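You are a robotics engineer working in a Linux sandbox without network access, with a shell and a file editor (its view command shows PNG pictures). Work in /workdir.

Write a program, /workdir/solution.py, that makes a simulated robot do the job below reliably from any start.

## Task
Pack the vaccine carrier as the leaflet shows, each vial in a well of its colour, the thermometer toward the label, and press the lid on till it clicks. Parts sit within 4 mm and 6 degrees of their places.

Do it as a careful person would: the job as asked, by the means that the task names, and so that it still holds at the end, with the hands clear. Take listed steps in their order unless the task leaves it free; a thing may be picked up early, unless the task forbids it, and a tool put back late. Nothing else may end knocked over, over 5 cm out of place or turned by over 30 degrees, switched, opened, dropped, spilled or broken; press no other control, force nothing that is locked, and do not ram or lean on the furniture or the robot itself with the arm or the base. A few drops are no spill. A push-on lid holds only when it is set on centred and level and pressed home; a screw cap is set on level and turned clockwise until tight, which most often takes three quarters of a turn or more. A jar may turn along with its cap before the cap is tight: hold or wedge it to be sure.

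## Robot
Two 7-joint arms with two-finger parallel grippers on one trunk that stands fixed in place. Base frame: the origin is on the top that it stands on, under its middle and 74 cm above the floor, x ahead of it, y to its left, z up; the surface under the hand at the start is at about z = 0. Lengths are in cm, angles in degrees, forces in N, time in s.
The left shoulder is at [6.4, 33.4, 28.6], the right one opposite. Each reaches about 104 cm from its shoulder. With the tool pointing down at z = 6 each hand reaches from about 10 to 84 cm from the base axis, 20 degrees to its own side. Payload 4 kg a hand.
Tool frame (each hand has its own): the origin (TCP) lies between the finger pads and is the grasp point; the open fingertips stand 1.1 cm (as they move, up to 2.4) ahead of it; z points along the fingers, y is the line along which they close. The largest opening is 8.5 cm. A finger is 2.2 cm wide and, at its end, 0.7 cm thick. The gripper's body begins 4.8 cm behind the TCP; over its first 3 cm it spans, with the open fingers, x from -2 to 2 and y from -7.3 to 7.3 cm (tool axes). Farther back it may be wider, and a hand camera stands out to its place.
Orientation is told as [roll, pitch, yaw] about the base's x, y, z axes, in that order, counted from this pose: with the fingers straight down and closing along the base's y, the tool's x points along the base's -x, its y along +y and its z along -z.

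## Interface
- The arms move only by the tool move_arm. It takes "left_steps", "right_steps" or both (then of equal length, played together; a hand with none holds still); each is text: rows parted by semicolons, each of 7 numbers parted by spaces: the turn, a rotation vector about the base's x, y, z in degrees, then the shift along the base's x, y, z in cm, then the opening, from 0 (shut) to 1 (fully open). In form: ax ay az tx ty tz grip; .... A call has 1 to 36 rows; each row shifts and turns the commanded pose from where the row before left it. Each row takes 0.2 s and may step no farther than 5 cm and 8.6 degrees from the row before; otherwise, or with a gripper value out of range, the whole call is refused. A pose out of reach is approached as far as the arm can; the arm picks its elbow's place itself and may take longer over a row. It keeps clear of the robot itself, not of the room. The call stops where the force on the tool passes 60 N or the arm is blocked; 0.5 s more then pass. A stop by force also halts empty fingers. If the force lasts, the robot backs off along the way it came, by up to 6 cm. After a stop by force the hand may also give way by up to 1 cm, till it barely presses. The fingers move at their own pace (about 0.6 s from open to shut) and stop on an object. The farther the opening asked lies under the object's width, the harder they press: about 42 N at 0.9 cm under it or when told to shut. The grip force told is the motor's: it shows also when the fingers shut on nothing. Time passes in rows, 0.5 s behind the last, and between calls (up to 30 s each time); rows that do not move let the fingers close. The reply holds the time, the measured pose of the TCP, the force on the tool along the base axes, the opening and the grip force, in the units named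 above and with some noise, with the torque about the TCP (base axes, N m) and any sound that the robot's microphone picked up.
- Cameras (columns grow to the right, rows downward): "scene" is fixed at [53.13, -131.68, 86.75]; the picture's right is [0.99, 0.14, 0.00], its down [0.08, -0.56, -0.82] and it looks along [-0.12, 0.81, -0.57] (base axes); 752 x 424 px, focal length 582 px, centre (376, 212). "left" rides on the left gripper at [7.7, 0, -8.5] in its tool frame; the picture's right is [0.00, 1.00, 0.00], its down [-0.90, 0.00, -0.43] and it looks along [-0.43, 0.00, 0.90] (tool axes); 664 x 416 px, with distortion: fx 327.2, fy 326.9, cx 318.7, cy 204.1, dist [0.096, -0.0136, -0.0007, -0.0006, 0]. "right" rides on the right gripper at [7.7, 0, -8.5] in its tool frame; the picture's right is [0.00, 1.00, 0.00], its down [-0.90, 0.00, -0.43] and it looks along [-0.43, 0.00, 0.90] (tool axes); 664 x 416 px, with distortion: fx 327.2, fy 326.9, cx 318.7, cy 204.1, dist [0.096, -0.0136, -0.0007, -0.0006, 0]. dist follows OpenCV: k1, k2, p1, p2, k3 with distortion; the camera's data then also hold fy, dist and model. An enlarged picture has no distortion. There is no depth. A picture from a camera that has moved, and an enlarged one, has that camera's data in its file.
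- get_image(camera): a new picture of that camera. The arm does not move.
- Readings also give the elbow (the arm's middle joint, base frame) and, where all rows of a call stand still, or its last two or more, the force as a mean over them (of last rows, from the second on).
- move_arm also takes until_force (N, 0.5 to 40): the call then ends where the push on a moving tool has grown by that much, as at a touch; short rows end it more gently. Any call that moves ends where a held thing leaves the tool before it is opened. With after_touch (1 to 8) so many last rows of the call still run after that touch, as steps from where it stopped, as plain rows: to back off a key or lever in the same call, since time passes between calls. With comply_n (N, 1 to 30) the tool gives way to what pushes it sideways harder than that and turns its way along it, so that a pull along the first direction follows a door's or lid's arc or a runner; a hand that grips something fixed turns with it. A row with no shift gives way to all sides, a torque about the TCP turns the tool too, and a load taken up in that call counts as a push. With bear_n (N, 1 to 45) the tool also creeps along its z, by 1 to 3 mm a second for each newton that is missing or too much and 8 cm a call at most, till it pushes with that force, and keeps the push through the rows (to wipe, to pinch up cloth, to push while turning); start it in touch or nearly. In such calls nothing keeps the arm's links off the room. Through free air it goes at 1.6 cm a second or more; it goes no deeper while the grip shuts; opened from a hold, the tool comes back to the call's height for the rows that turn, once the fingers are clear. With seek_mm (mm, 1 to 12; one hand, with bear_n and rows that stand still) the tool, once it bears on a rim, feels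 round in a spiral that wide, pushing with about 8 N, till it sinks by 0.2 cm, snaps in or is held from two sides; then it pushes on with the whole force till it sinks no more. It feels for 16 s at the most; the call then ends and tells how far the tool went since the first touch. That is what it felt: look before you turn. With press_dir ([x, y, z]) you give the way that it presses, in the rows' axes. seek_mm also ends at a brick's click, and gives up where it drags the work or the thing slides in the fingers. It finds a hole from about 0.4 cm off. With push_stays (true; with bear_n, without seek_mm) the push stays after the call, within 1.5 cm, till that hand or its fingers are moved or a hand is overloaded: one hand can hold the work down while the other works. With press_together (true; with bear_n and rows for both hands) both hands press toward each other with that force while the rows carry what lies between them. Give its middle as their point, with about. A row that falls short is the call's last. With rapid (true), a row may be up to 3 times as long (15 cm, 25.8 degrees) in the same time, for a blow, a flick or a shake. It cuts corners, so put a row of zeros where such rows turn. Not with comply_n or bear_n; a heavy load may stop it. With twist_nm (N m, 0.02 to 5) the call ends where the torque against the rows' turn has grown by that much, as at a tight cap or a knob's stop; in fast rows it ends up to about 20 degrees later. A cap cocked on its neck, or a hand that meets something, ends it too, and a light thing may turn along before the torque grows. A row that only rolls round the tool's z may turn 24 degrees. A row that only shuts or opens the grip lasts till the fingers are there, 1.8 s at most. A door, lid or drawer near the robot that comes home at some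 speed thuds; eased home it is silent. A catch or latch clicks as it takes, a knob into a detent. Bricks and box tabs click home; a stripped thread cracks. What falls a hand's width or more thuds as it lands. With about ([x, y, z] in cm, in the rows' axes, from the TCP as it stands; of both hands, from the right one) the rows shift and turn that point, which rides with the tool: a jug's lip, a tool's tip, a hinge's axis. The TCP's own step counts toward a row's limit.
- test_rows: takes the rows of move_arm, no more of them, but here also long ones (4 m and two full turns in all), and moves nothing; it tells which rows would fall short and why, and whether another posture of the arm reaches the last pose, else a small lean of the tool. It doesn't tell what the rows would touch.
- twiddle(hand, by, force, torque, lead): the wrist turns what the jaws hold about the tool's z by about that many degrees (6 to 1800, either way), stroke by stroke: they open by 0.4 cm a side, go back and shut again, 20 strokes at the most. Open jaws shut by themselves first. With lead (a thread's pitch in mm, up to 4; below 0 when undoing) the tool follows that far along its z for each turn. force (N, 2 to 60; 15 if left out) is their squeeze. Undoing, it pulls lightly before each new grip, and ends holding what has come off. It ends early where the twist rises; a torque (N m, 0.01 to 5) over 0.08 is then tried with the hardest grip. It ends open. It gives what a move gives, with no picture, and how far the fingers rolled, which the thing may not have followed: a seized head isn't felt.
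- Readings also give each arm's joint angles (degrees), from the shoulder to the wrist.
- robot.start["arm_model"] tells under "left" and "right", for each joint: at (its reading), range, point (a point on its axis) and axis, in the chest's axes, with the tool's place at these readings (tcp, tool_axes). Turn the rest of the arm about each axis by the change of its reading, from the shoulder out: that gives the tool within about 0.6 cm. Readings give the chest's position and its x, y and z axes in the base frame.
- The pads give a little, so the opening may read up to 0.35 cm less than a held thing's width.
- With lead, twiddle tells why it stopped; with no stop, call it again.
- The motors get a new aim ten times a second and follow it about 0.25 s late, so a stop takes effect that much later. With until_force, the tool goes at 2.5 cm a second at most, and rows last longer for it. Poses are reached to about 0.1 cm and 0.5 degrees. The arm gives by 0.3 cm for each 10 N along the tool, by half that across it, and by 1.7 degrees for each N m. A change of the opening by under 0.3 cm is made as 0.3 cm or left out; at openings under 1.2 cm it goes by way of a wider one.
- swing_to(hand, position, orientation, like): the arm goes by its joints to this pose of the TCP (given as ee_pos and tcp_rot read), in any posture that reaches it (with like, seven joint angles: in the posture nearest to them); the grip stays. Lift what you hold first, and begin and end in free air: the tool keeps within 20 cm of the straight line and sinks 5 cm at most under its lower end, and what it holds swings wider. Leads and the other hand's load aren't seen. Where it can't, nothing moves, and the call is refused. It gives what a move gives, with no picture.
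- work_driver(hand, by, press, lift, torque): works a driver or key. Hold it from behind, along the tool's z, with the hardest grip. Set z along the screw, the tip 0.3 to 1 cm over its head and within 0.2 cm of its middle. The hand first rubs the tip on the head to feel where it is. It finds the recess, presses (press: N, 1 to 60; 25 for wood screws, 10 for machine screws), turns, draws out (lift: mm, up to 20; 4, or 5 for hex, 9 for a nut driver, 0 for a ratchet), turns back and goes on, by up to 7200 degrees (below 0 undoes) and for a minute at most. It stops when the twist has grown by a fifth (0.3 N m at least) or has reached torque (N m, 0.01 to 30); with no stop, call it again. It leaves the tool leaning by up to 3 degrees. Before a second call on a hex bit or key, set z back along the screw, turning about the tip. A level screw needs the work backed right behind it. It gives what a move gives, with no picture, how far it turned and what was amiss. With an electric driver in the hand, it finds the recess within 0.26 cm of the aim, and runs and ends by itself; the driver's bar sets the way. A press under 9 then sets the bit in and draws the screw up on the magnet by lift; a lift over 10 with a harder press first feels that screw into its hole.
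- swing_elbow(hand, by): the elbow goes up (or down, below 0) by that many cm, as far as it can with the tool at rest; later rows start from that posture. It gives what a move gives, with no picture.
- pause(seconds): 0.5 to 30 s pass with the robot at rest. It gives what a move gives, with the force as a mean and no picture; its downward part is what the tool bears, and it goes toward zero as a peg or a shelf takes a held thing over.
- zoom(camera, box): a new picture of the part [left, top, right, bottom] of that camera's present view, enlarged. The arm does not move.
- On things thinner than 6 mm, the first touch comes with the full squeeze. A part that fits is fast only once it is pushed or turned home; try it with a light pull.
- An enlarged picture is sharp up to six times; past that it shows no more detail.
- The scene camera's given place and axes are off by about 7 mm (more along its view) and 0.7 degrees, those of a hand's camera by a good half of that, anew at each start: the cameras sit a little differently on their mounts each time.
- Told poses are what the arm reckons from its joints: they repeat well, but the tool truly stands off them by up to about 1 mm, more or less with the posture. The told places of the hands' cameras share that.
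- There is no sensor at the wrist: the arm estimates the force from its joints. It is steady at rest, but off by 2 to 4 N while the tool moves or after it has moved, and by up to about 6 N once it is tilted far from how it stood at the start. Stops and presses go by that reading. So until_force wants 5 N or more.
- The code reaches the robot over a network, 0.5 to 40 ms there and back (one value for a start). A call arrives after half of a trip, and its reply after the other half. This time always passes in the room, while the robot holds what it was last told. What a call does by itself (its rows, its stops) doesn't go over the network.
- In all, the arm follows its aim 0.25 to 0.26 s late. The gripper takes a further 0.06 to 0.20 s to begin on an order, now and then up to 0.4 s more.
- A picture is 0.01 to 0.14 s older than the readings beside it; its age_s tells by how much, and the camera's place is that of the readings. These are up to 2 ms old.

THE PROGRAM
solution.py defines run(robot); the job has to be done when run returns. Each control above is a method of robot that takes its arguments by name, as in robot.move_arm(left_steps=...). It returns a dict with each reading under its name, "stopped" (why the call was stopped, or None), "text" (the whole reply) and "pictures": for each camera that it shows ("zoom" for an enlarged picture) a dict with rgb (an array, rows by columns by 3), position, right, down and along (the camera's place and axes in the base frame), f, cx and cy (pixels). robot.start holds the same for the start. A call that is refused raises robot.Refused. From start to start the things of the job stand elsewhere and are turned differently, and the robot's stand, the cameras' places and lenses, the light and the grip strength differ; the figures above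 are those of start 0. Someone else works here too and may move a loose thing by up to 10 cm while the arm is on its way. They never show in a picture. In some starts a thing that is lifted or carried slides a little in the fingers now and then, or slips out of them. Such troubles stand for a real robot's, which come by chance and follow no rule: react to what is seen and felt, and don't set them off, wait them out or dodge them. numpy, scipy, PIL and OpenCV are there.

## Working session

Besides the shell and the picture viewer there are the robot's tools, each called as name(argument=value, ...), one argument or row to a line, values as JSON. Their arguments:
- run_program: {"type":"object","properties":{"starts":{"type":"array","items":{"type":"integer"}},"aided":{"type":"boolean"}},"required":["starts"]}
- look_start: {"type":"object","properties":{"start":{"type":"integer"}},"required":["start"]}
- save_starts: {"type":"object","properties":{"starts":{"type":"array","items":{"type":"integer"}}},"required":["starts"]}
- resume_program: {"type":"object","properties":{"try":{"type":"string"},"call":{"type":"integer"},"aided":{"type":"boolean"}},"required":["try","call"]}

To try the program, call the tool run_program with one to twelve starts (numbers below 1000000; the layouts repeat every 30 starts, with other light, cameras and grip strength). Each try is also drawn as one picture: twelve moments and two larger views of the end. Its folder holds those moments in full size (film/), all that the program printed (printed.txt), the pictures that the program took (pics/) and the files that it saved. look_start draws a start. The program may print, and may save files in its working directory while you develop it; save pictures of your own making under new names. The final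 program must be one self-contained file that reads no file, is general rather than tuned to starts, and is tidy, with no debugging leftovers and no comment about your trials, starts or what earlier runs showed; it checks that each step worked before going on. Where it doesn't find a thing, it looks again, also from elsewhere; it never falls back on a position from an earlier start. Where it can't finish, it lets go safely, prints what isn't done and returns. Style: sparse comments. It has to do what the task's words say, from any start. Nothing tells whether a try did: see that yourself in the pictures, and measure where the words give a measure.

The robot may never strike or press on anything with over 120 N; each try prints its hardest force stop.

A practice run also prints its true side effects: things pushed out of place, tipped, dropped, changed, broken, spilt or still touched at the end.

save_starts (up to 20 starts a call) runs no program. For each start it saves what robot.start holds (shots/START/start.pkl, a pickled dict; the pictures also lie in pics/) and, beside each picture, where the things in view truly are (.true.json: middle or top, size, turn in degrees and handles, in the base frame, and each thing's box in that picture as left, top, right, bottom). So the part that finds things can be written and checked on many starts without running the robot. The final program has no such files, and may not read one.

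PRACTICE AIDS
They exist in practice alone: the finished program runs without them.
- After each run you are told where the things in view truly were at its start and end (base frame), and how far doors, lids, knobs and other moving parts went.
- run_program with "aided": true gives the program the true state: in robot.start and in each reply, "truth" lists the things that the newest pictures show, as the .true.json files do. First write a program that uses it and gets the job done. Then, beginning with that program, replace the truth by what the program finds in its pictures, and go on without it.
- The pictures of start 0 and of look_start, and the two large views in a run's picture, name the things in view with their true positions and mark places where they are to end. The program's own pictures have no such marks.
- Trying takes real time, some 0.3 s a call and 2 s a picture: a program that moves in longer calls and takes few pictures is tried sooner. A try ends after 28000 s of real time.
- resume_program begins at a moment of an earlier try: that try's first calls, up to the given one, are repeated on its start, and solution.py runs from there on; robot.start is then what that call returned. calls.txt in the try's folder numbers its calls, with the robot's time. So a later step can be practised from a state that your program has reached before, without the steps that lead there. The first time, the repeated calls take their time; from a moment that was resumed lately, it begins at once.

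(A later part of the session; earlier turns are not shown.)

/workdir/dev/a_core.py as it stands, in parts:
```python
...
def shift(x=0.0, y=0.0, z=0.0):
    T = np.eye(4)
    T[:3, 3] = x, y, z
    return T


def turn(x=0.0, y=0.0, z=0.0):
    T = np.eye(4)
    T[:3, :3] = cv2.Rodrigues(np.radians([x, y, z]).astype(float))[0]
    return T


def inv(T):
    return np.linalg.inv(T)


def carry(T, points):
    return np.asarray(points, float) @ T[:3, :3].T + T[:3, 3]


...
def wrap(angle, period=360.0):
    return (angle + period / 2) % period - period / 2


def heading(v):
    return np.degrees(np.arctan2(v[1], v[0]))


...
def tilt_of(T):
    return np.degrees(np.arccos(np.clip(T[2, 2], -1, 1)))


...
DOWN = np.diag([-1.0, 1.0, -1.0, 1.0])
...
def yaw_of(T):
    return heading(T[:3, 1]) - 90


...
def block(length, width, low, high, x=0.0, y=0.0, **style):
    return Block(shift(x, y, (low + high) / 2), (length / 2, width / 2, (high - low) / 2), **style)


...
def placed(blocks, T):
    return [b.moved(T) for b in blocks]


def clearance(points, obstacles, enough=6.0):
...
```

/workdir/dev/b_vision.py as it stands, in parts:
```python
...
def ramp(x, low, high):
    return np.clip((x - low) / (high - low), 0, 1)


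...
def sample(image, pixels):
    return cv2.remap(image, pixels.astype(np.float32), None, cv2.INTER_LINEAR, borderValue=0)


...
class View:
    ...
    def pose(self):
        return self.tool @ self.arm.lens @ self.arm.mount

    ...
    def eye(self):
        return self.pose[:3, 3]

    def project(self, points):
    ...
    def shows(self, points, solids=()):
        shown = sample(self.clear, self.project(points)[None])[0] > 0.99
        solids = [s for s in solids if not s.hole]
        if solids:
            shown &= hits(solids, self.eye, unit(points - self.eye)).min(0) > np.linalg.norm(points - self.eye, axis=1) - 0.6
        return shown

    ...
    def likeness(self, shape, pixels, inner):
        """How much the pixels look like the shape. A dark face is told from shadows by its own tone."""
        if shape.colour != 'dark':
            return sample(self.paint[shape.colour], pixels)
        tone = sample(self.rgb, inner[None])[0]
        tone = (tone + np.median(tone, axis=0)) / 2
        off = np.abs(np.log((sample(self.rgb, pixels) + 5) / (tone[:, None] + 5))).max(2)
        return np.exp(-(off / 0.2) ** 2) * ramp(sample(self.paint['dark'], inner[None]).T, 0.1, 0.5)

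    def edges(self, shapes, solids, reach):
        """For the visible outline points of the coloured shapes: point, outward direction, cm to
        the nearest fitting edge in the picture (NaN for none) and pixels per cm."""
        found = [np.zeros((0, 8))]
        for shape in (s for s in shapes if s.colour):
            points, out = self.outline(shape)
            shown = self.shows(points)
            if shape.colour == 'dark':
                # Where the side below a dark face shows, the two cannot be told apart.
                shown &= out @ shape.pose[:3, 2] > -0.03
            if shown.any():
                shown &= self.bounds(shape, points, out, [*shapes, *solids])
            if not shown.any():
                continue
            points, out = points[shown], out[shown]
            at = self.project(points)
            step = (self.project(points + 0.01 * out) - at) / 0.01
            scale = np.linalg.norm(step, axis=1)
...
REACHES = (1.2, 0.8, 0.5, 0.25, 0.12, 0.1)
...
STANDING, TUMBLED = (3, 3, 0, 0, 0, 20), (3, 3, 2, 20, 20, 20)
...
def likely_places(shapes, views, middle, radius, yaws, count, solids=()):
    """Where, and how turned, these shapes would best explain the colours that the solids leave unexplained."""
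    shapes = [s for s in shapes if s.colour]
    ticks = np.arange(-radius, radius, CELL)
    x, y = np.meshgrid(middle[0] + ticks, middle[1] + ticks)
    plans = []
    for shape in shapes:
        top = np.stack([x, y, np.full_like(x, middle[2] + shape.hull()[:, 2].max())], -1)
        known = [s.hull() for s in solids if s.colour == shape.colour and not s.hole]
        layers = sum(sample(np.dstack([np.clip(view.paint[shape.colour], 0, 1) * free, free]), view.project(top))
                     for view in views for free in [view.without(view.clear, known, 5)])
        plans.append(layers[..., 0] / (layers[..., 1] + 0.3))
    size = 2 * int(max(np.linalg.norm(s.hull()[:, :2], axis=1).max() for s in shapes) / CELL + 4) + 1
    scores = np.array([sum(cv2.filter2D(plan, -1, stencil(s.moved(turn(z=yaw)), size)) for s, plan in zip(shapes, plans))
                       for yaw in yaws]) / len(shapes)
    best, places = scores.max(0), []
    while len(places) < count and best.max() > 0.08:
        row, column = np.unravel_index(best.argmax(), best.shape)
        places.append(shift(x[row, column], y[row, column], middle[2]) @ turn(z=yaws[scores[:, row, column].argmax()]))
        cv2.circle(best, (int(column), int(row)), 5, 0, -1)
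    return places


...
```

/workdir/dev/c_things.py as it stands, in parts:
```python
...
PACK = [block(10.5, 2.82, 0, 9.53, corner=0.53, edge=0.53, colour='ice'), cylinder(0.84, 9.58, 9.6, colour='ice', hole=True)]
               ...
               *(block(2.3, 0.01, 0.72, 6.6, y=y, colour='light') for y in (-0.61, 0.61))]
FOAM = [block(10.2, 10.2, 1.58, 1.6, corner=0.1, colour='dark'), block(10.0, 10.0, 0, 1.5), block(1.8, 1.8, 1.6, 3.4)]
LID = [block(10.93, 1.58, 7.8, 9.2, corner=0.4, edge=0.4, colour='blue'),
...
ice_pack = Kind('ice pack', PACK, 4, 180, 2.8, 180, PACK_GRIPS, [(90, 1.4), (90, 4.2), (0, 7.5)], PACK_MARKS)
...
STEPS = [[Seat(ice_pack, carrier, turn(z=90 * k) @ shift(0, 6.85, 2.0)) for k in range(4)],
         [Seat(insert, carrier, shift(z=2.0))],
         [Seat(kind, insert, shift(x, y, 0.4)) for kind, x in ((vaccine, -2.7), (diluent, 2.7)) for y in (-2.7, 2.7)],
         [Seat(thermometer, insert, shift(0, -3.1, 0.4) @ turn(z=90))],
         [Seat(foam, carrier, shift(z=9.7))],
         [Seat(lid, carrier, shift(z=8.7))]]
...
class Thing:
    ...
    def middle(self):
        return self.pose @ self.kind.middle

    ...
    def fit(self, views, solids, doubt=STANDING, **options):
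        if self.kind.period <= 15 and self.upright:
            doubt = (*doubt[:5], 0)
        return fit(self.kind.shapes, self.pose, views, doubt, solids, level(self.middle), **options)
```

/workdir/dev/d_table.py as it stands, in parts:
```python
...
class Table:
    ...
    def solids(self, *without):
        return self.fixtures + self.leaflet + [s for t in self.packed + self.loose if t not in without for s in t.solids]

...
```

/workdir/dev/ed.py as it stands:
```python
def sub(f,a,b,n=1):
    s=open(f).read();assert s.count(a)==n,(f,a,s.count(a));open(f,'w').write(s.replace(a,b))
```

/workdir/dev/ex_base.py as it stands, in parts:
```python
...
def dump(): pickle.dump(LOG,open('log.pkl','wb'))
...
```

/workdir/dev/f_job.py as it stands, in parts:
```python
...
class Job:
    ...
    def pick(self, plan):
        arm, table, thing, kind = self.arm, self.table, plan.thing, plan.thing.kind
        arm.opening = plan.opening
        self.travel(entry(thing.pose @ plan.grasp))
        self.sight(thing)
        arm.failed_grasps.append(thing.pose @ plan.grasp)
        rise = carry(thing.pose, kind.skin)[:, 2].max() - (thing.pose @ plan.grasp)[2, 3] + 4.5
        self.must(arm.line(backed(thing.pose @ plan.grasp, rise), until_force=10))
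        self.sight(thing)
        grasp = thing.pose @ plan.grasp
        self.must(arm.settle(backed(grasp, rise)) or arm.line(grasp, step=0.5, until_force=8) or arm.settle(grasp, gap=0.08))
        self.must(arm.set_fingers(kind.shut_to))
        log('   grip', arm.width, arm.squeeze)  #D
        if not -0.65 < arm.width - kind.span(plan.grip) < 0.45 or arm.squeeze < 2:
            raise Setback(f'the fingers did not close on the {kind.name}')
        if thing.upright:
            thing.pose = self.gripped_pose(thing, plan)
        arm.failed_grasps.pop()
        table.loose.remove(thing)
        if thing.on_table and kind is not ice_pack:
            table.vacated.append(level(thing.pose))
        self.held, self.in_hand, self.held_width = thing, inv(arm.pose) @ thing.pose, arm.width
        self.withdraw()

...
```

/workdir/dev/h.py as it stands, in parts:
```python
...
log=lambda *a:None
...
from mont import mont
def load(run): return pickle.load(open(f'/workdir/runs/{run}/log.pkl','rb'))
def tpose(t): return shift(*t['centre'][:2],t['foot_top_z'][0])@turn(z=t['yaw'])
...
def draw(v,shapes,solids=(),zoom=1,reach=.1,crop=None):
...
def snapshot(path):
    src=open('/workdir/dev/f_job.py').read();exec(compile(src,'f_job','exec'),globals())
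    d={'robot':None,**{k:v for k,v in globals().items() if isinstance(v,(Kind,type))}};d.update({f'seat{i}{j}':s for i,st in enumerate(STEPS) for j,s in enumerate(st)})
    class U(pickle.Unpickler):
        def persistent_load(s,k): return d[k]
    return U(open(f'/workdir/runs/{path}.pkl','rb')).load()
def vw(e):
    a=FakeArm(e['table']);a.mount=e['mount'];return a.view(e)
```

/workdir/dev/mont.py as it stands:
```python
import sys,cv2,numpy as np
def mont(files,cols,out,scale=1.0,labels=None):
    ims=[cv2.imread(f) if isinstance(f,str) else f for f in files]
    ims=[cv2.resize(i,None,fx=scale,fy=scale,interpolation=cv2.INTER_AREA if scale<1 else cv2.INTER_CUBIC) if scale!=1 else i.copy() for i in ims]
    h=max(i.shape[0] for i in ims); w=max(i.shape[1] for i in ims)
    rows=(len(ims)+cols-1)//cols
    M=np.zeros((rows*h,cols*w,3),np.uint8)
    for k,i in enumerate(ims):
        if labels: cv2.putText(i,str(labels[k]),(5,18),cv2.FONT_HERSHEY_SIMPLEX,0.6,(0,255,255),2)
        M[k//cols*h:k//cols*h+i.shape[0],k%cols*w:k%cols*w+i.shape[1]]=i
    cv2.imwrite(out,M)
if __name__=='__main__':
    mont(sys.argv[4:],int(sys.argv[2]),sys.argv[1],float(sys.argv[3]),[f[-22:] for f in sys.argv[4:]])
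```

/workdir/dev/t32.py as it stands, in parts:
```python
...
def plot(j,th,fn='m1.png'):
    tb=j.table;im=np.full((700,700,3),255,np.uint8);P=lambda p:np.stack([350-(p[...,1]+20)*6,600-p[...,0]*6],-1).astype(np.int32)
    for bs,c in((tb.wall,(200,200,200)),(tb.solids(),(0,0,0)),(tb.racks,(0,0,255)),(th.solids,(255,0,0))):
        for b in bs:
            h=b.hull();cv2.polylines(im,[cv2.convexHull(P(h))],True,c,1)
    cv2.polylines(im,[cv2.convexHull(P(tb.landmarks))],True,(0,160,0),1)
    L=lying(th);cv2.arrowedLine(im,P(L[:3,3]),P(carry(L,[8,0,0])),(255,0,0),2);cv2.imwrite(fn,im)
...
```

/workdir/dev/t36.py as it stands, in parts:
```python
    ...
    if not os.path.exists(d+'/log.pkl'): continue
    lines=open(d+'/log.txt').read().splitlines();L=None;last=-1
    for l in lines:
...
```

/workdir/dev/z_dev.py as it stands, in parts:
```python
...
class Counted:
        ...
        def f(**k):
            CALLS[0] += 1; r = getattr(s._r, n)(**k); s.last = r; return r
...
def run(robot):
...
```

View /workdir/dev/m1.png

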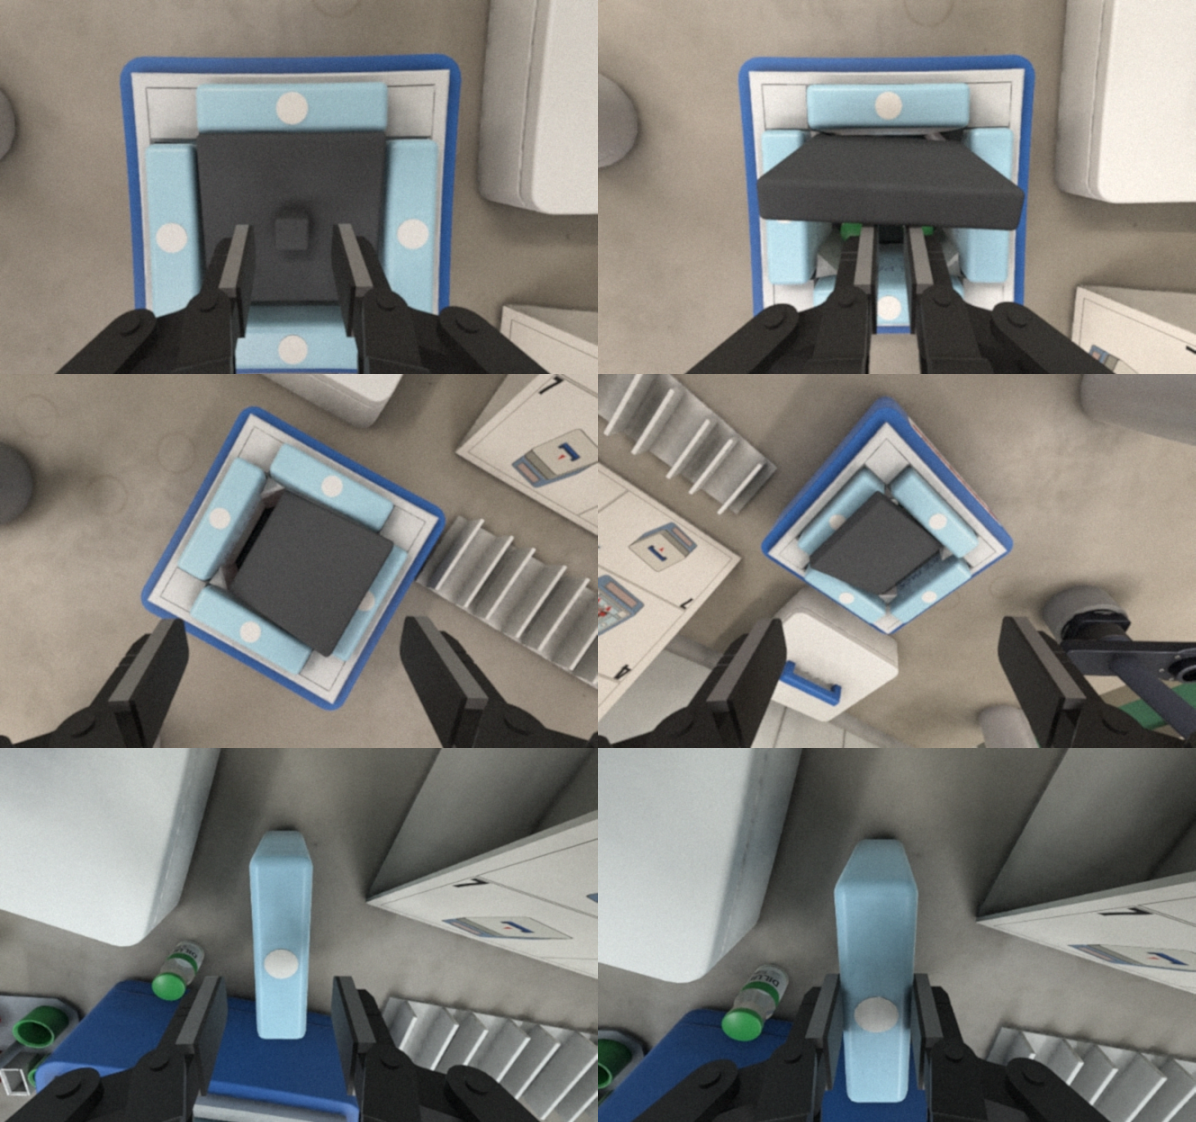

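```bash
cd /workdir/dev; cat > t38.py <<'E'
from t32 import *
import glob
print(sorted(glob.glob('/workdir/runs/046_start35/job*')))
L=load('046_start35');j=snapshot(sorted(glob.glob('/workdir/runs/046_start35/job*'),key=lambda f:int(f.split('job')[-1][:-4]))[4][14:-4]);tb=j.table
t=[t for e in L[42:70] for t in e['truth'] if t['name']=='ice pack' and t.get('tilt',0)>45][0];print(t)
T=shift(*t['centre'])@turn(z=t['yaw'])@turn(x=90)@inv(ice_pack.middle);th=Thing(ice_pack,T)
print(clearance(carry(T,ice_pack.skin),tb.leaflet),clearance(carry(T,ice_pack.skin),tb.solids()))
plot(j,th,'m2.png')
ims=[draw(vw(L[i]),th.solids,tb.solids(),reach=.3) for i in range(42,66) if vw(L[i]).shows(th.middle[None,:3,3])[0]]
print(len(ims));mont(ims[:5]+[cv2.imread('m2.png')[100:516,:664]],2,'m1.png',.9)
E
python3 t38.py
```

```text
['/workdir/runs/046_start35/job127.pkl', '/workdir/runs/046_start35/job208.pkl', '/workdir/runs/046_start35/job293.pkl', '/workdir/runs/046_start35/job342.pkl', '/workdir/runs/046_start35/job36.pkl', '/workdir/runs/046_start35/job391.pkl', '/workdir/runs/046_start35/job440.pkl', '/workdir/runs/046_start35/job489.pkl', '/workdir/runs/046_start35/job538.pkl', '/workdir/runs/046_start35/job587.pkl', '/workdir/runs/046_start35/job644.pkl', '/workdir/runs/046_start35/job66.pkl', '/workdir/runs/046_start35/job693.pkl', '/workdir/runs/046_start35/job742.pkl', '/workdir/runs/046_start35/job791.pkl', '/workdir/runs/046_start35/job840.pkl', '/workdir/runs/046_start35/job889.pkl', '/workdir/runs/046_start35/job99.pkl']
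{'name': 'ice pack', 'centre': [50.2, 4.6, 1.4], 'size': [10.5, 2.8, 9.5], 'yaw': 50.0, 'tilt': 90, 'foot_top_z': [0.0, 2.8]}
-0.9228511690952779 -0.9228511690952779
12
```

View /workdir/dev/m1.png

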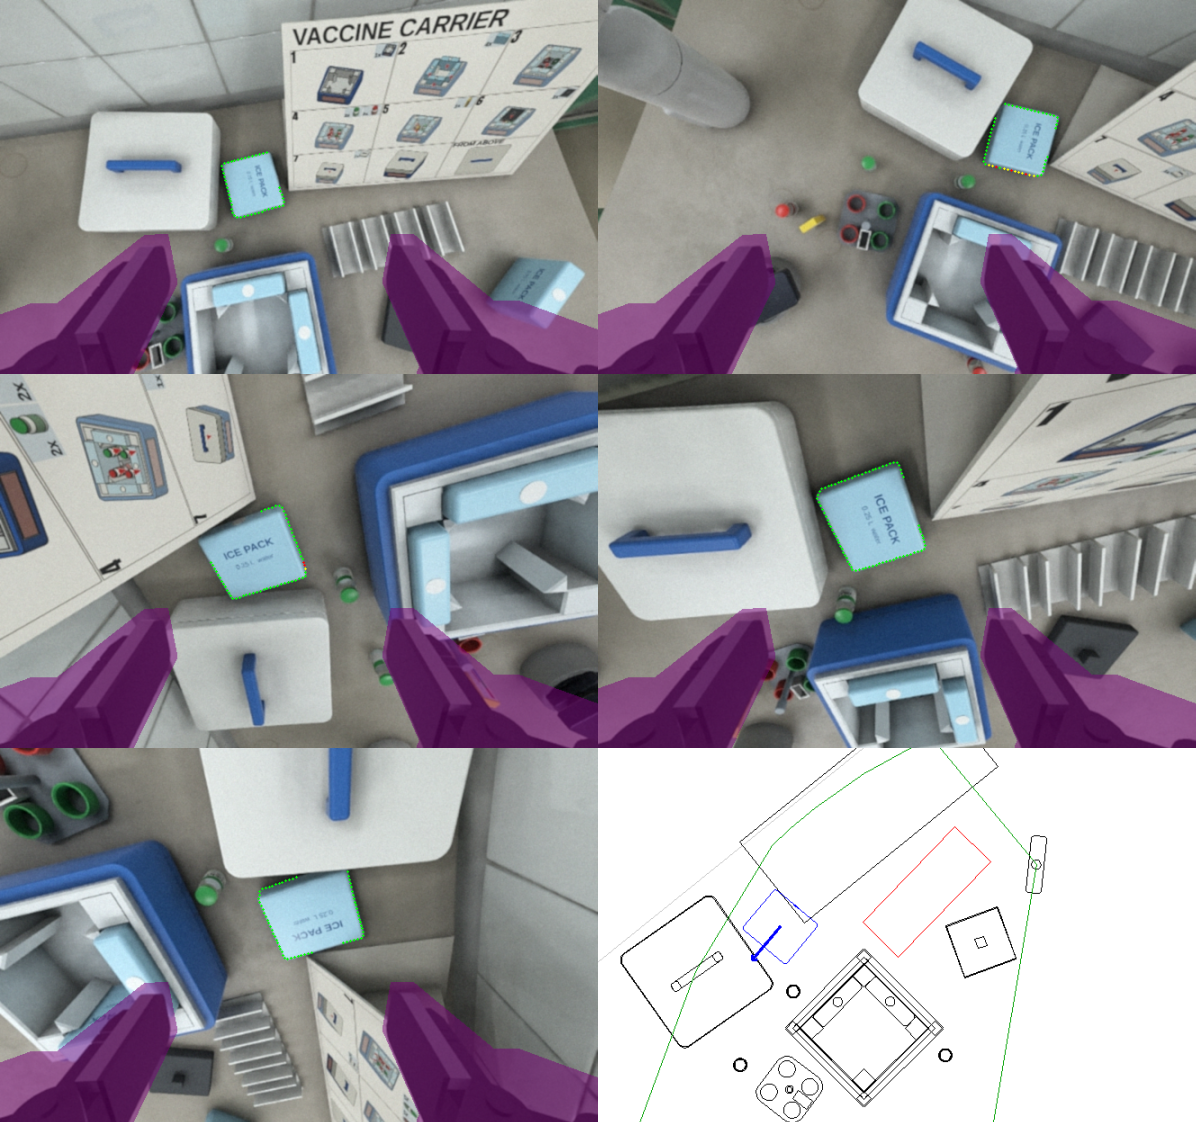

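```bash
cd /workdir/dev; mkdir -p bak2; cp a_core.py b_vision.py c_things.py d_table.py e_plan.py f_job.py bak2/; python3 - <<'E'
from ed import sub
sub('b_vision.py','''        """How much the pixels look like the shape. A dark face is told from shadows by its own tone."""
        if shape.colour != 'dark':
''','''        """How much the pixels look like the shape. A dark face is told from shadows by its own tone,
        and a raised one by being lighter than its sides and the shade around them."""
        if shape.colour == 'raised':
            tone = np.median(sample(self.rgb, self.project(carry(shape.pose, 0.3 * np.eye(3)))[None])[0].sum(1))
            return ramp(sample(self.rgb, pixels).sum(2) / (tone + 1), 0.85, 1.0)
        if shape.colour != 'dark':
''')
sub('b_vision.py',"shape.pose[:3, 2] > -0.03","shape.pose[:3, 2] > -0.07")
sub('b_vision.py',"shapes = [s for s in shapes if s.colour]\n    ticks","shapes = [s for s in shapes if s.colour in views[0].paint]\n    ticks")
sub('c_things.py',"FOAM = [block(10.2, 10.2, 1.58, 1.6, corner=0.1, colour='dark'), block(10.0, 10.0, 0, 1.5), block(1.8, 1.8, 1.6, 3.4)]",
"TAB = [block(1.8, 1.8, 3.38, 3.4, colour='raised')]\nFOAM = [block(10.2, 10.2, 1.58, 1.6, corner=0.1, colour='dark'), block(10.0, 10.0, 0, 1.5), block(1.7, 1.7, 1.6, 3.3), *TAB]")
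E
cat > t39.py <<'E'
from h import *
import glob,re
D=[]
if not os.path.exists('foam2.pkl'):
  for d in sorted(glob.glob('/workdir/runs/04[246]_*')):
    if not os.path.exists(d+'/log.pkl'): continue
    lines=open(d+'/log.txt').read().splitlines();L=load(d.split('/')[-1]);on=False
    for l in lines:
        if l.startswith('== plan'): on='foam' in l
        if on and l.startswith('  #') and l.split()[1] in('sight','gripped_pose','align'):
            e=L[int(l.split()[0][1:])];t=[t for t in e['truth'] if 'foam' in t['name']]
            if t and t[0].get('tilt',0)<3: D.append((d.split('start')[-1],l.split()[0],e))
  pickle.dump(D,open('foam2.pkl','wb'))
D=pickle.load(open('foam2.pkl','rb'));R={}
for name,i,e in D:
    v=vw(e);tr=e['truth'];f=[t for t in tr if 'foam' in t['name']][0];T=shift(*f['centre'])@turn(z=f['yaw'])@shift(z=-1.7)
    sol=[s for u in tr if u['name']=='ice pack' for s in placed(PACK,tpose(u))]
    F=shift(*T[:3,3])@turn(z=yaw_of(e['pose']));held=e['tag']!='sight';out=[]
    for sh in (FOAM[:3],FOAM):
        if held:
            ih=inv(e['pose'])@T;sc=1+np.abs(ih[1,:3])*(min(e['width']+.02,1.8)/1.8-1);sh=[replace(s,half=tuple(s.half*sc)) for s in sh]
        b=fit(sh,shift(.15,-.15,0)@T,[v],(.3,.1,1,0,0,1) if e['tag']=='align' else STANDING,sol,F,REACHES[1:])
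        out.append([*(inv(F)@b.pose)[:3,3],b.support])
    R.setdefault((e['tag'],bool(T[2,3]>5)),[]).append(out)
for k,o in R.items():
    o=np.array(o);print(k,len(o));
    for j in(0,1): print('   mean',o[:,j].mean(0).round(2),'sd',o[:,j].std(0).round(2),'max',np.abs(o[:,j,:3]).max(0).round(2),'minsup',o[:,j,3].min().round(2))
E
python3 t39.py
```

```text
('sight', False) 50
   mean [ 0.03 -0.04  0.    0.8 ] sd [0.1  0.07 0.   0.12] max [0.38 0.25 0.  ] minsup 0.57
   mean [ 0.03 -0.04  0.    0.76] sd [0.09 0.07 0.   0.14] max [0.38 0.25 0.  ] minsup 0.44
('gripped_pose', False) 24
   mean [ 0.01 -0.02 -0.    0.74] sd [0.15 0.11 0.   0.15] max [0.6  0.43 0.  ] minsup 0.42
   mean [ 0.06 -0.02 -0.    0.65] sd [0.52 0.11 0.   0.13] max [2.06 0.43 0.  ] minsup 0.4
('align', True) 27
   mean [ 0.02 -0.05  0.04  0.75] sd [0.19 0.12 0.2  0.11] max [0.75 0.42 0.71] minsup 0.47
   mean [ 0.02 -0.05  0.04  0.65] sd [0.19 0.12 0.2  0.09] max [0.74 0.42 0.71] minsup 0.41
('sight', True) 19
   mean [ 0.09 -0.02 -0.    0.74] sd [0.1  0.06 0.   0.11] max [0.19 0.14 0.  ] minsup 0.53
   mean [ 0.08 -0.03 -0.    0.72] sd [0.09 0.06 0.   0.08] max [0.19 0.15 0.  ] minsup 0.58
('gripped_pose', True) 4
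   mean [ 0.05  0.04 -0.    0.47] sd [0.09 0.06 0.   0.06] max [0.12 0.12 0.  ] minsup 0.4
   mean [ 0.05  0.04 -0.    0.41] sd [0.09 0.05 0.   0.05] max [0.12 0.12 0.  ] minsup 0.36
```

```bash
cd /workdir/dev; python3 - <<'E'
from ed import sub
sub('c_things.py',"block(1.7, 1.7, 1.6, 3.3), *TAB]","block(1.7, 1.7, 1.6, 3.3)]")
sub('b_vision.py',"shapes = [s for s in shapes if s.colour in views[0].paint]\n    ticks","shapes = [s for s in shapes if s.colour]\n    ticks")
sub('t39.py',"    R.setdefault","    if np.abs(out[0][:2]).max()>.2: print(name,i,e['tag'],e['cam'],np.round(out[0],2),b.seen,round(tilt_of(e['pose']@DOWN)));IM.append(draw(v,placed(sh,b.pose),sol,zoom=2,crop=330))\n    R.setdefault")
sub('t39.py',"R={}","R={};IM=[]")
E
echo "mont(IM[:12],4,'m1.png')" >> t39.py; python3 t39.py | grep -v 'mean\|^('
```

```text
13 #90 gripped_pose right [-0.02 -0.43  0.    0.68] [97] 12
13 #91 align right [ 0.13 -0.42 -0.07  0.73] [97] 12
17 #100 align left [ 0.22 -0.04 -0.02  0.85] [99] 12
19 #88 align right [-0.02 -0.42 -0.12  0.83] [103] 12
8 #74 sight right [-0.03 -0.25  0.    0.88] [98] 12
30 #90 sight right [ 0.32 -0.11  0.    0.68] [99] 33
30 #92 align right [-0.21  0.01  0.06  0.63] [63] 33
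39 #71 align right [-0.08 -0.24  0.71  0.74] [99] 13
42 #63 sight right [0.26 0.05 0.   0.77] [92] 12
42 #65 gripped_pose right [0.02 0.21 0.   0.55] [101] 12
48 #64 sight right [ 0.38 -0.08  0.    0.6 ] [88] 22
48 #65 gripped_pose right [-0.6  -0.03  0.    0.42] [69] 22
48 #66 align right [-0.75  0.05  0.22  0.54] [68] 22
50 #86 align right [ 0.4  -0.01 -0.21  0.87] [61] 12
```

View /workdir/dev/m1.png

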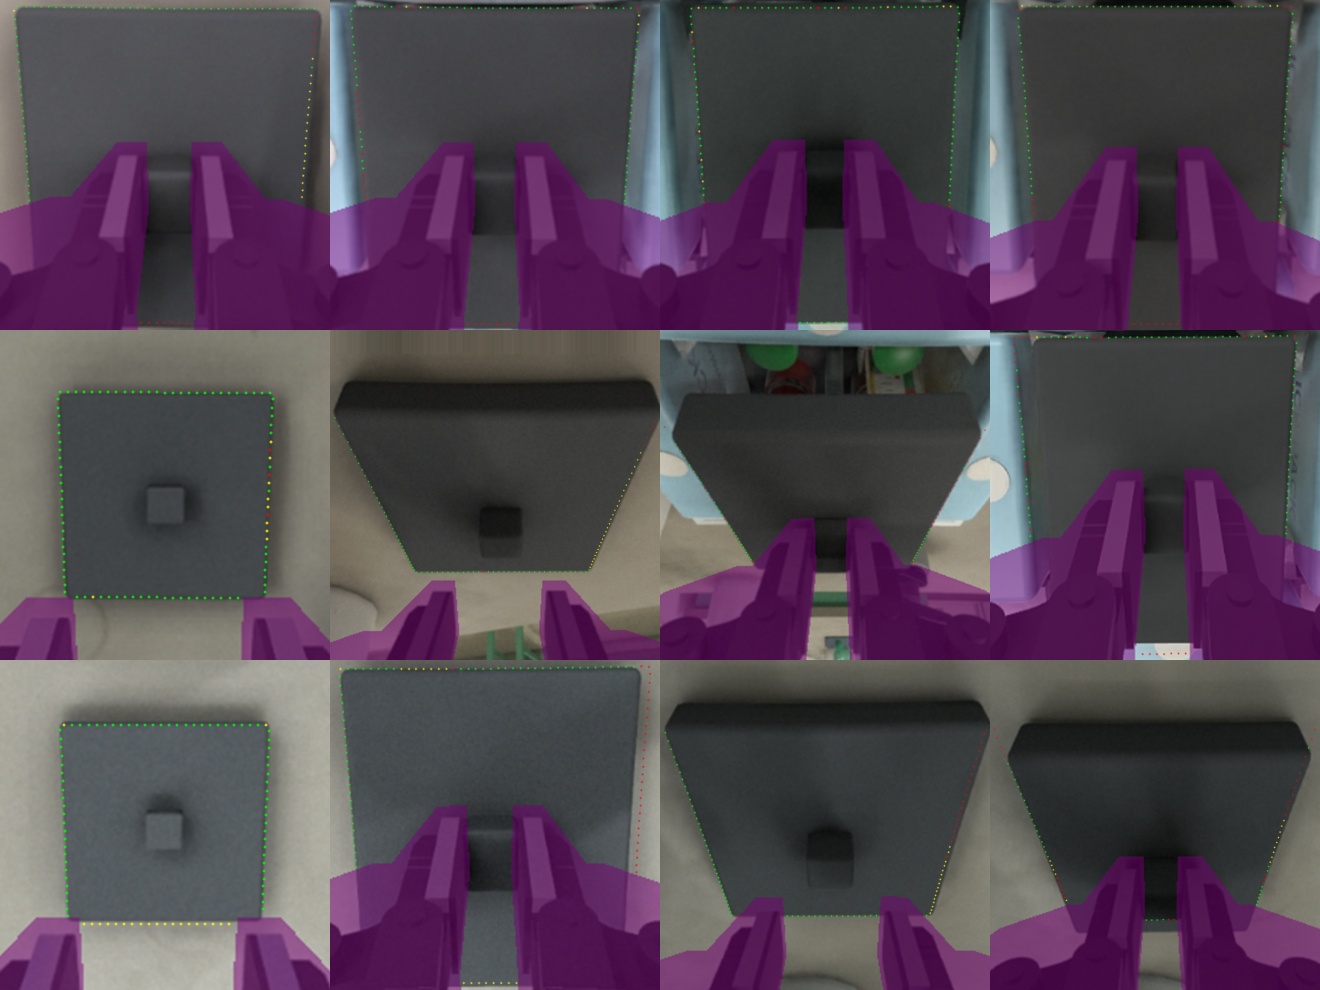

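```bash
cd /workdir/dev; cat > t40.py <<'E'
from h import *
D=pickle.load(open('foam2.pkl','rb'))
for name,i,e in D:
    if e['tag']=='sight': 
        f=[t for t in e['truth'] if 'foam' in t['name']][0];pre=(inv(e['pose'])@shift(*f['centre']))[1,3];continue
    v=vw(e);tr=e['truth'];f=[t for t in tr if 'foam' in t['name']][0];T=shift(*f['centre'])@turn(z=f['yaw'])@shift(z=-1.7)
    F=shift(*T[:3,3])@turn(z=yaw_of(e['pose']));ih=inv(e['pose'])@T;sc=1+np.abs(ih[1,:3])*(min(e['width']+.02,1.8)/1.8-1);sh=[replace(s,half=tuple(s.half*sc)) for s in FOAM]
    b=fit(sh,T,[v],(.3,.5,1,0,0,1),[],F,REACHES[1:])
    if e['tag']=='align': print(name,i,e['cam'][0],'w',e['width'],'before',round(pre,2),'true y',round(ih[1,3],2),'seen y',round((inv(e['pose'])@b.pose)[1,3],2),f['size'])
E
python3 t40.py
```

```text
1 #66 r w 1.36 before -0.05 true y 0.01 seen y -0.06 [10.2, 10.2, 3.4]
10 #76 r w 1.32 before -0.09 true y -0.08 seen y -0.11 [10.2, 10.2, 3.4]
13 #91 r w 1.4 before 0.09 true y 0.41 seen y -0.01 [10.2, 10.2, 3.4]
14 #79 r w 1.37 before -0.05 true y 0.0 seen y -0.01 [10.2, 10.2, 3.4]
17 #100 l w 1.32 before 0.02 true y 0.07 seen y 0.03 [10.2, 10.2, 3.4]
19 #71 r w 1.35 before -0.09 true y -0.05 seen y -0.18 [10.2, 10.2, 3.4]
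19 #88 r w 1.32 before -0.09 true y 0.36 seen y -0.06 [10.2, 10.2, 3.4]
21 #71 l w 1.4 before -0.18 true y -0.04 seen y -0.01 [10.2, 10.2, 3.4]
24 #81 r w 1.4 before 0.04 true y -0.08 seen y -0.0 [10.2, 10.2, 3.4]
3 #71 l w 1.32 before 0.15 true y 0.02 seen y 0.01 [10.2, 10.2, 3.4]
7 #80 r w 1.36 before 0.01 true y 0.04 seen y -0.01 [10.2, 10.2, 3.4]
8 #77 r w 1.33 before 0.15 true y -0.03 seen y -0.03 [10.2, 10.2, 3.4]
15 #95 r w 1.36 before -0.09 true y 0.07 seen y -0.05 [10.2, 10.2, 3.4]
30 #92 r w 1.41 before 0.08 true y -0.02 seen y -0.01 [10.2, 10.2, 3.4]
32 #77 r w 1.35 before 0.06 true y -0.01 seen y 0.01 [10.2, 10.2, 3.4]
32 #99 r w 1.35 before -0.28 true y 0.01 seen y 0.02 [10.2, 10.2, 3.4]
34 #78 r w 1.37 before 0.1 true y 0.19 seen y 0.08 [10.2, 10.2, 3.4]
36 #71 l w 1.36 before 0.03 true y -0.05 seen y 0.04 [10.2, 10.2, 3.4]
36 #93 r w 1.36 before 0.06 true y 0.0 seen y -0.11 [10.2, 10.2, 3.4]
39 #71 r w 1.37 before -0.07 true y 0.04 seen y -0.21 [10.2, 10.2, 3.4]
41 #66 r w 1.36 before 0.08 true y -0.06 seen y -0.11 [10.2, 10.2, 3.4]
42 #66 r w 1.41 before 0.0 true y -0.0 seen y 0.03 [10.2, 10.2, 3.4]
48 #66 r w 1.34 before -0.11 true y -0.08 seen y -0.04 [10.2, 10.2, 3.4]
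50 #86 r w 1.36 before 0.06 true y -0.02 seen y -0.02 [10.2, 10.2, 3.4]
50 #130 r w 1.32 before -0.04 true y -0.08 seen y -0.04 [10.2, 10.2, 3.4]
52 #82 r w 1.33 before 0.05 true y 0.03 seen y 0.01 [10.2, 10.2, 3.4]
53 #66 r w 1.34 before 0.11 true y 0.02 seen y -0.01 [10.2, 10.2, 3.4]
```

```bash
cd /workdir/dev; cat > t41.py <<'E'
from h import *
for run,idx in(('042_start13',range(88,94)),('042_start19',range(68,74)),('042_start19',range(85,91))):
    L=load(run)
    for i in idx:
        e=L[i];f=[t for t in e['truth'] if 'foam' in t['name']];c=[t for t in e['truth'] if t['name']=='vaccine carrier']
        if e['tag'] in('sight','align','gripped_pose'): Y=turn(z=yaw_of(e['pose']))
        if f: print(run[4:],i,e['tag'],e['width'],'tool',(inv(Y)[:3,:3]@(np.array(f[0]['centre'])-e['pose'][:3,3])).round(2),'car',c and (inv(Y)[:3,:3]@(np.array(f[0]['centre'])-c[0]['centre'])).round(2),f[0].get('tilt'),round(wrap(f[0]['yaw']-yaw_of(e['pose']),90),1))
E
python3 t41.py
```

```text
start13 88 sight 3.43 tool [ -0.4    0.07 -22.23] car [ -6.96 -17.72  -3.2 ] 0 0.6
start13 89 sight 3.43 tool [-0.32  0.1  -6.17] car [ -7.15 -17.65  -3.2 ] 0 0.0
start13 90 gripped_pose 1.48 tool [-0.33  0.3  -2.71] car [ -7.14 -17.5   -3.2 ] 0 0.0
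start13 91 align 1.4 tool [-0.45  0.4  -2.69] car [-0.    0.28  9.7 ] 0 0.6
start13 92 views_from 8.46 tool [ -3.27   0.07 -13.7 ] car [-0.    0.14  6.5 ] 0 0.2
start13 93 sight 3.24 tool [ 23.28  17.87 -12.67] car [-0.14 -0.03  6.5 ] 0 10.5
start19 68 sight 3.36 tool [ -0.51   0.07 -22.29] car [-13.41 -17.28  -3.2 ] 0 0.0
start19 69 sight 3.36 tool [-0.33 -0.07 -6.39] car [-13.47 -17.24  -3.2 ] 0 -0.2
start19 70 gripped_pose 1.32 tool [-0.39  0.03 -2.97] car [-13.39 -17.19  -3.2 ] 0 -0.2
start19 71 align 1.35 tool [-0.38 -0.04 -4.04] car [-0.   -0.28  8.2 ] 1 0.2
start19 72 views_from 8.52 tool [-2.200e+00  1.000e-02 -1.344e+01] car [ 0.99 -0.01  6.7 ] 20 0.1
start19 73 work 8.52 tool [-2.200e+00  1.000e-02 -1.344e+01] car [ 0.99 -0.01  6.7 ] 20 0.1
start19 85 views_from 8.52 tool [  4.51   7.58 -21.62] car [ 0.99 -0.01  6.7 ] 20 31.0
start19 86 sight 3.45 tool [  0.64   0.   -12.3 ] car [ 0.99 -0.02  6.7 ] 20 0.1
start19 87 sight 3.45 tool [ 0.6   0.02 -6.52] car [ 0.99 -0.04  6.7 ] 20 -1.3
start19 88 align 1.32 tool [-0.41  0.37 -2.75] car [-0.07  0.21  9.6 ] 1 0.3
start19 89 views_from 8.52 tool [-3.830e+00  1.000e-02 -1.374e+01] car [-0.57 -0.    6.4 ] 7 -0.1
start19 90 work 8.52 tool [-3.830e+00  1.000e-02 -1.374e+01] car [-0.57 -0.    6.4 ] 7 -0.1
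```

```bash
cd /workdir/dev; cat > chk.py <<'E'
# true offsets from the seats at the last picture in which each is seen
from h import *
import glob,sys
for d in sorted(glob.glob(f'/workdir/runs/{sys.argv[1]}_*'),key=lambda d:int(d.split('start')[-1])):
    L=load(d.split('/')[-1]);R={}
    for e in L:
        c=[t for t in e['truth'] or [] if t['name']=='vaccine carrier']
        if not c: continue
        C=tpose(c[0])
        for i,step in enumerate(STEPS[:5]):
            for j,s in enumerate(step):
                P=C@(STEPS[1][0].pose if s.holder is insert else np.eye(4))@s.pose;m=(P@s.kind.middle)[:3,3]
                for t in e['truth']:
                    if t['name']==s.kind.name and np.linalg.norm(m-t['centre'])<1.3:
                        R[i,j]=(np.linalg.norm((m-t['centre'])[:2]),max(t.get('tilt',0),abs(wrap(t['yaw']-heading(P[:3,0]),s.kind.period))*(s.kind.period>15)))
    print(d.split('start')[-1],len(R),' | '.join(' '.join(f'{R[k][0]:.2f}'+(f'({R[k][1]:.0f})' if R[k][1]>2.5 else '') for k in sorted(R) if k[0]==i) for i in range(5)))
E
python3 chk.py 046; python3 chk.py 042
```

```text
30 11 0.15 0.07 0.07 0.07 | 0.28 | 0.21 0.24 0.31 0.23 | 0.33 | 0.28
32 11 0.06 0.08 0.07 0.06 | 0.10 | 0.10 0.18 0.15 0.10 | 0.11 | 0.28
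34 11 0.07 0.15 0.06 0.06 | 0.14 | 0.15 0.23 0.13 0.13 | 0.28 | 0.64(8)
35 3 0.16 0.07 0.07 |  |  |  | 
36 11 0.16 0.07 0.15 0.06 | 0.10 | 0.15 0.13 0.10 0.08 | 0.09 | 0.10
39 11 0.06 0.06 0.06 0.07 | 0.20 | 0.30 0.15 0.13 0.15 | 0.31 | 0.22
41 11 0.15 0.07 0.07 0.07 | 0.10 | 0.22 0.22 0.13 0.10 | 0.15 | 0.32
42 11 0.07 0.06 0.07 0.07 | 0.14 | 0.10 0.12 0.13 0.13 | 0.23 | 0.28
48 11 0.18 0.11 0.05 0.05 | 0.10 | 0.20 0.22 0.10 0.14 | 0.10 | 0.10
50 11 0.07 0.07 0.06 0.07 | 0.10 | 0.15 0.08 0.12 0.08 | 0.09 | 0.14
52 11 0.15 0.08 0.06 0.15 | 0.14 | 0.02 0.13 0.15 0.13 | 0.13 | 0.00
53 11 0.07 0.08 0.15 0.20 | 0.10 | 0.20 0.13 0.15 0.02 | 0.09 | 0.22
1 11 0.06 0.07 0.07 0.06 | 0.22 | 0.30 0.10 0.31 0.23 | 0.23 | 0.14
3 11 0.07 0.16 0.15 0.20 | 0.10 | 0.10 0.08 0.12 0.10 | 0.09 | 0.28
7 11 0.15 0.06 0.07 0.06 | 0.10 | 0.08 0.10 0.02 0.12 | 0.11 | 0.00
8 11 0.06 0.07 0.07 0.07 | 0.10 | 0.12 0.22 0.15 0.13 | 0.09 | 0.10
10 11 0.06 0.06 0.06 0.16 | 0.10 | 0.18 0.10 0.10 0.02 | 0.15 | 0.32
13 11 0.06 0.07 0.06 0.06 | 0.10 | 0.15 0.10 0.10 0.13 | 0.09 | 0.14
14 11 0.07 0.07 0.06 0.15 | 0.10 | 0.10 0.02 0.20 0.10 | 0.22 | 0.14
15 3 0.16 0.07 0.06 |  |  |  | 
17 11 0.15 0.07 0.06 0.15 | 0.00 | 0.13 0.08 0.02 0.02 | 0.01 | 0.10
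19 11 0.19 0.23 0.09 0.08 | 0.28 | 0.32 0.27 0.30 0.25 | 0.23 | 0.14
21 11 0.11 0.15 0.11 0.11 | 0.20 | 0.30 0.20 0.22 0.20 | 0.20 | 0.20
24 11 0.06 0.06 0.07 0.08 | 0.22 | 0.21 0.23 0.13 0.24 | 0.23 | 0.00
```

```bash
cd /workdir/runs; for r in 046_start30 046_start39 042_start1 042_start19 042_start24 042_start21; do echo == $r; sed -n '/== plan vial insert/,/== plan foam/p' $r/log.txt | grep 'audit vial\|in hand.*' | head -2 | cut -c1-150;  sed -n '/== plan vial insert/,/== plan foam/p' $r/log.txt | grep 'wells' | cut -c9-30 | tr '\n' ' '; echo; done; cd ../dev; python3 - <<'E'
from h import *
for r in ('046_start30','046_start39','042_start1','042_start19','042_start24'):
    out=[]
    for e in load(r):
        c=[t for t in e['truth'] or [] if t['name']=='vaccine carrier'];i=[t for t in e['truth'] or [] if t['name']=='vial insert']
        if c and i and e['tag']=='views_from':
            d=(np.array(i[0]['centre'])-c[0]['centre']).round(1)
            if np.hypot(*d[:2])<1 and d[:2].tolist() not in out[-1:]: out.append(d[:2].tolist())
    print(r,out)
E
```

```text
== 046_start30
   in hand [0.01, -0.01, -0.2] [-0.04, -0.73, -0.06] 0.95 [190.0] w 1.41 e[-0.04,-0.04,0.05,-0.1]
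   audit vial insert [0.01, -0.04, 0.0] [-0.0, 0.0, 0.27] 0.92 [114.0] TRUE e[-0.08,0.0,0.0,0.1]
 [0.02, -0.04] -0.1 0.  [-0.04, 0.01] 0.29 0.  [-0.04, -0.01] -0.89   [0.01, 0.02] -0.07 0.  [-0.02, -0.03] -0.11  
== 046_start39
   in hand [-0.06, 0.01, 0.11] [0.0, -0.13, -0.04] 0.86 [194.0] w 1.37 e[0.12,0.05,0.21,0.1]
   audit vial insert [0.05, 0.04, 0.0] [0.0, -0.0, 0.24] 0.93 [113.0] TRUE e[-0.1,-0.06,0.0,-0.1]
 [-0.04, 0.05] -0.1 0.  [0.03, -0.04] 0.03 0.  [-0.02, -0.03] -0.21   [-0.0, -0.05] -0.36 0  [0.02, 0.04] 0.74 0.6 
== 042_start1
   in hand [-0.07, 0.0, 0.09] [-0.02, -0.12, -0.0] 0.94 [202.0] w 1.36 e[0.01,-0.02,0.2,-0.3]
   audit vial insert [-0.06, -0.0] -0.3 0.92 [118.0] TRUE e[0.01,-0.09,0.0,0.0]
 [0.0, -0.02] 0.09 0.8  [-0.03, 0.0] -0.14 0.  [0.01, -0.17] -1.03 0  [-0.03, 0.12] 0.55 0.  [-0.01, 0.01] 0.07 0. 
== 042_start19
   in hand [-0.07, 0.0, 0.21] [0.01, -0.07, 0.12] 0.86 [170.0] w 1.41 e[-0.02,0.08,0.14,-0.2]
   audit vial insert [-0.06, 0.0] 0.12 0.97 [124.0] TRUE e[-0.06,0.01,0.0,0.2]
 [0.08, -0.02] 0.17 0.  [-0.05, 0.04] -0.17 0  [-0.04, -0.05] -1.15   [-0.05, 0.08] 0.01 0.  [0.01, 0.01] 0.6 0.61 
== 042_start24
   in hand [-0.08, 0.01, 0.13] [-0.07, -0.05, -0.13] 0.94 [189.0] w 1.36 e[0.03,0.08,0.06,-0.2]
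   in hand [-0.0, 0.01, -0.67] [-0.0, -0.3, -0.13] 0.89 [188.0] w 1.36 e[0.04,0.14,0.14,0.5]
 [-0.06, 0.06] 0.18 0.  [0.03, -0.02] 0.02 0.  [-0.1, 0.02] 0.18 0.8  [-0.07, -0.07] 0.2 0.  [0.01, 0.0] 0.42 0.55 
== 042_start21
   in hand [-0.06, -0.0, 0.18] [0.05, 0.19, -0.06] 0.94 [207.0] w 1.35 e[-0.06,-0.03,0.17,-0.5]
   audit vial insert [-0.13, 0.03] 0.05 0.93 [119.0] TRUE e[-0.02,-0.09,0.0,-0.1]
 [0.03, -0.06] -0.15 0  [-0.05, 0.01] 0.3 0.4  [0.04, 0.04] -0.65 0.  [-0.04, -0.03] 0.4 0.  [-0.03, 0.0] 0.31 0.6 
046_start30 [[0.0, -0.1], [-0.1, -0.1], [-0.2, 0.0], [-0.1, -0.1], [-0.2, -0.2]]
046_start39 [[0.0, 0.0], [0.1, -0.1], [0.0, -0.1], [0.0, -0.2]]
042_start1 [[-0.1, 0.0], [-0.2, -0.1]]
042_start19 [[0.0, 0.0], [0.0, 0.1], [0.2, -0.2]]
042_start24 [[0.0, 0.0], [0.0, 0.1], [-0.1, 0.1], [-0.2, -0.1]]
```

```bash
cd /workdir/dev; cat > t42.py <<'E'
from h import *
import glob,sys,re
for d in sorted(glob.glob('/workdir/runs/04[26]_*')):
    L=load(d.split('/')[-1]);lines=open(d+'/log.txt').read().splitlines();cur='';prev=None;out=[]
    for l in lines:
        if l.startswith('== plan'): cur=l[8:12]+re.search(r'lean (\S+)',l)[1]
        if l.startswith('  #'):
            e=L[int(l.split()[0][1:])];c=[t for t in e['truth'] or [] if t['name']=='vaccine carrier'];i=[t for t in e['truth'] or [] if t['name']=='vial insert']
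            if c and i and e['tag']=='views_from':
                p=(inv(tpose(c[0]))@shift(*i[0]['centre']))[:2,3]
                if np.hypot(*p)<1:
                    if prev is None or np.hypot(*(p-prev))>.16: out.append(f'{cur}:{p.round(2).tolist()}')
                    prev=p
    print(d.split('start')[-1],*out,'end',None if prev is None else prev.round(2))
E
python3 t42.py
```

```text
1 vial-22:[-0.07, -0.07] end [-0.07 -0.21]
10 vial12:[0.07, 0.07] end [-0.07 -0.07]
13 vial-22:[0.0, 0.0] end [0.07 0.07]
14 vial0:[-0.07, 0.07] dilu27:[0.14, 0.0] end [0.07 0.07]
15 end None
17 vial-12:[0.0, 0.14] end [0. 0.]
19 vial12:[0.0, 0.0] foam12:[0.28, -0.0] end [ 0.28 -0.  ]
21 vial0:[-0.1, 0.0] end [-0.2  0. ]
24 vial-12:[0.0, 0.0] ther-12:[-0.07, -0.21] end [-0.07 -0.21]
3 vial0:[-0.07, -0.07] end [-0.07  0.07]
7 vial12:[-0.07, -0.07] end [-0.07 -0.07]
8 vial-12:[0.0, 0.0] end [0.07 0.07]
30 vial-12:[0.07, -0.07] end [ 0.   -0.28]
32 vial-12:[0.0, 0.0] end [-0.07  0.07]
34 vial-12:[0.07, -0.07] foam12:[0.0, 0.0] end [0.14 0.  ]
35 end None
36 vial-22:[-0.07, 0.07] end [0.07 0.07]
39 vial-12:[0.0, 0.0] end [ 0.14 -0.14]
41 vial-12:[0.14, 0.0] end [ 0.07 -0.07]
42 vial-12:[0.07, -0.07] end [0.14 0.  ]
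48 vial0:[-0.1, 0.1] end [0.  0.1]
50 vial-12:[0.07, 0.07] end [-0.07  0.07]
52 vial0:[-0.07, 0.07] end [0.   0.14]
53 vial0:[-0.07, 0.07] end [-0.07  0.07]
```

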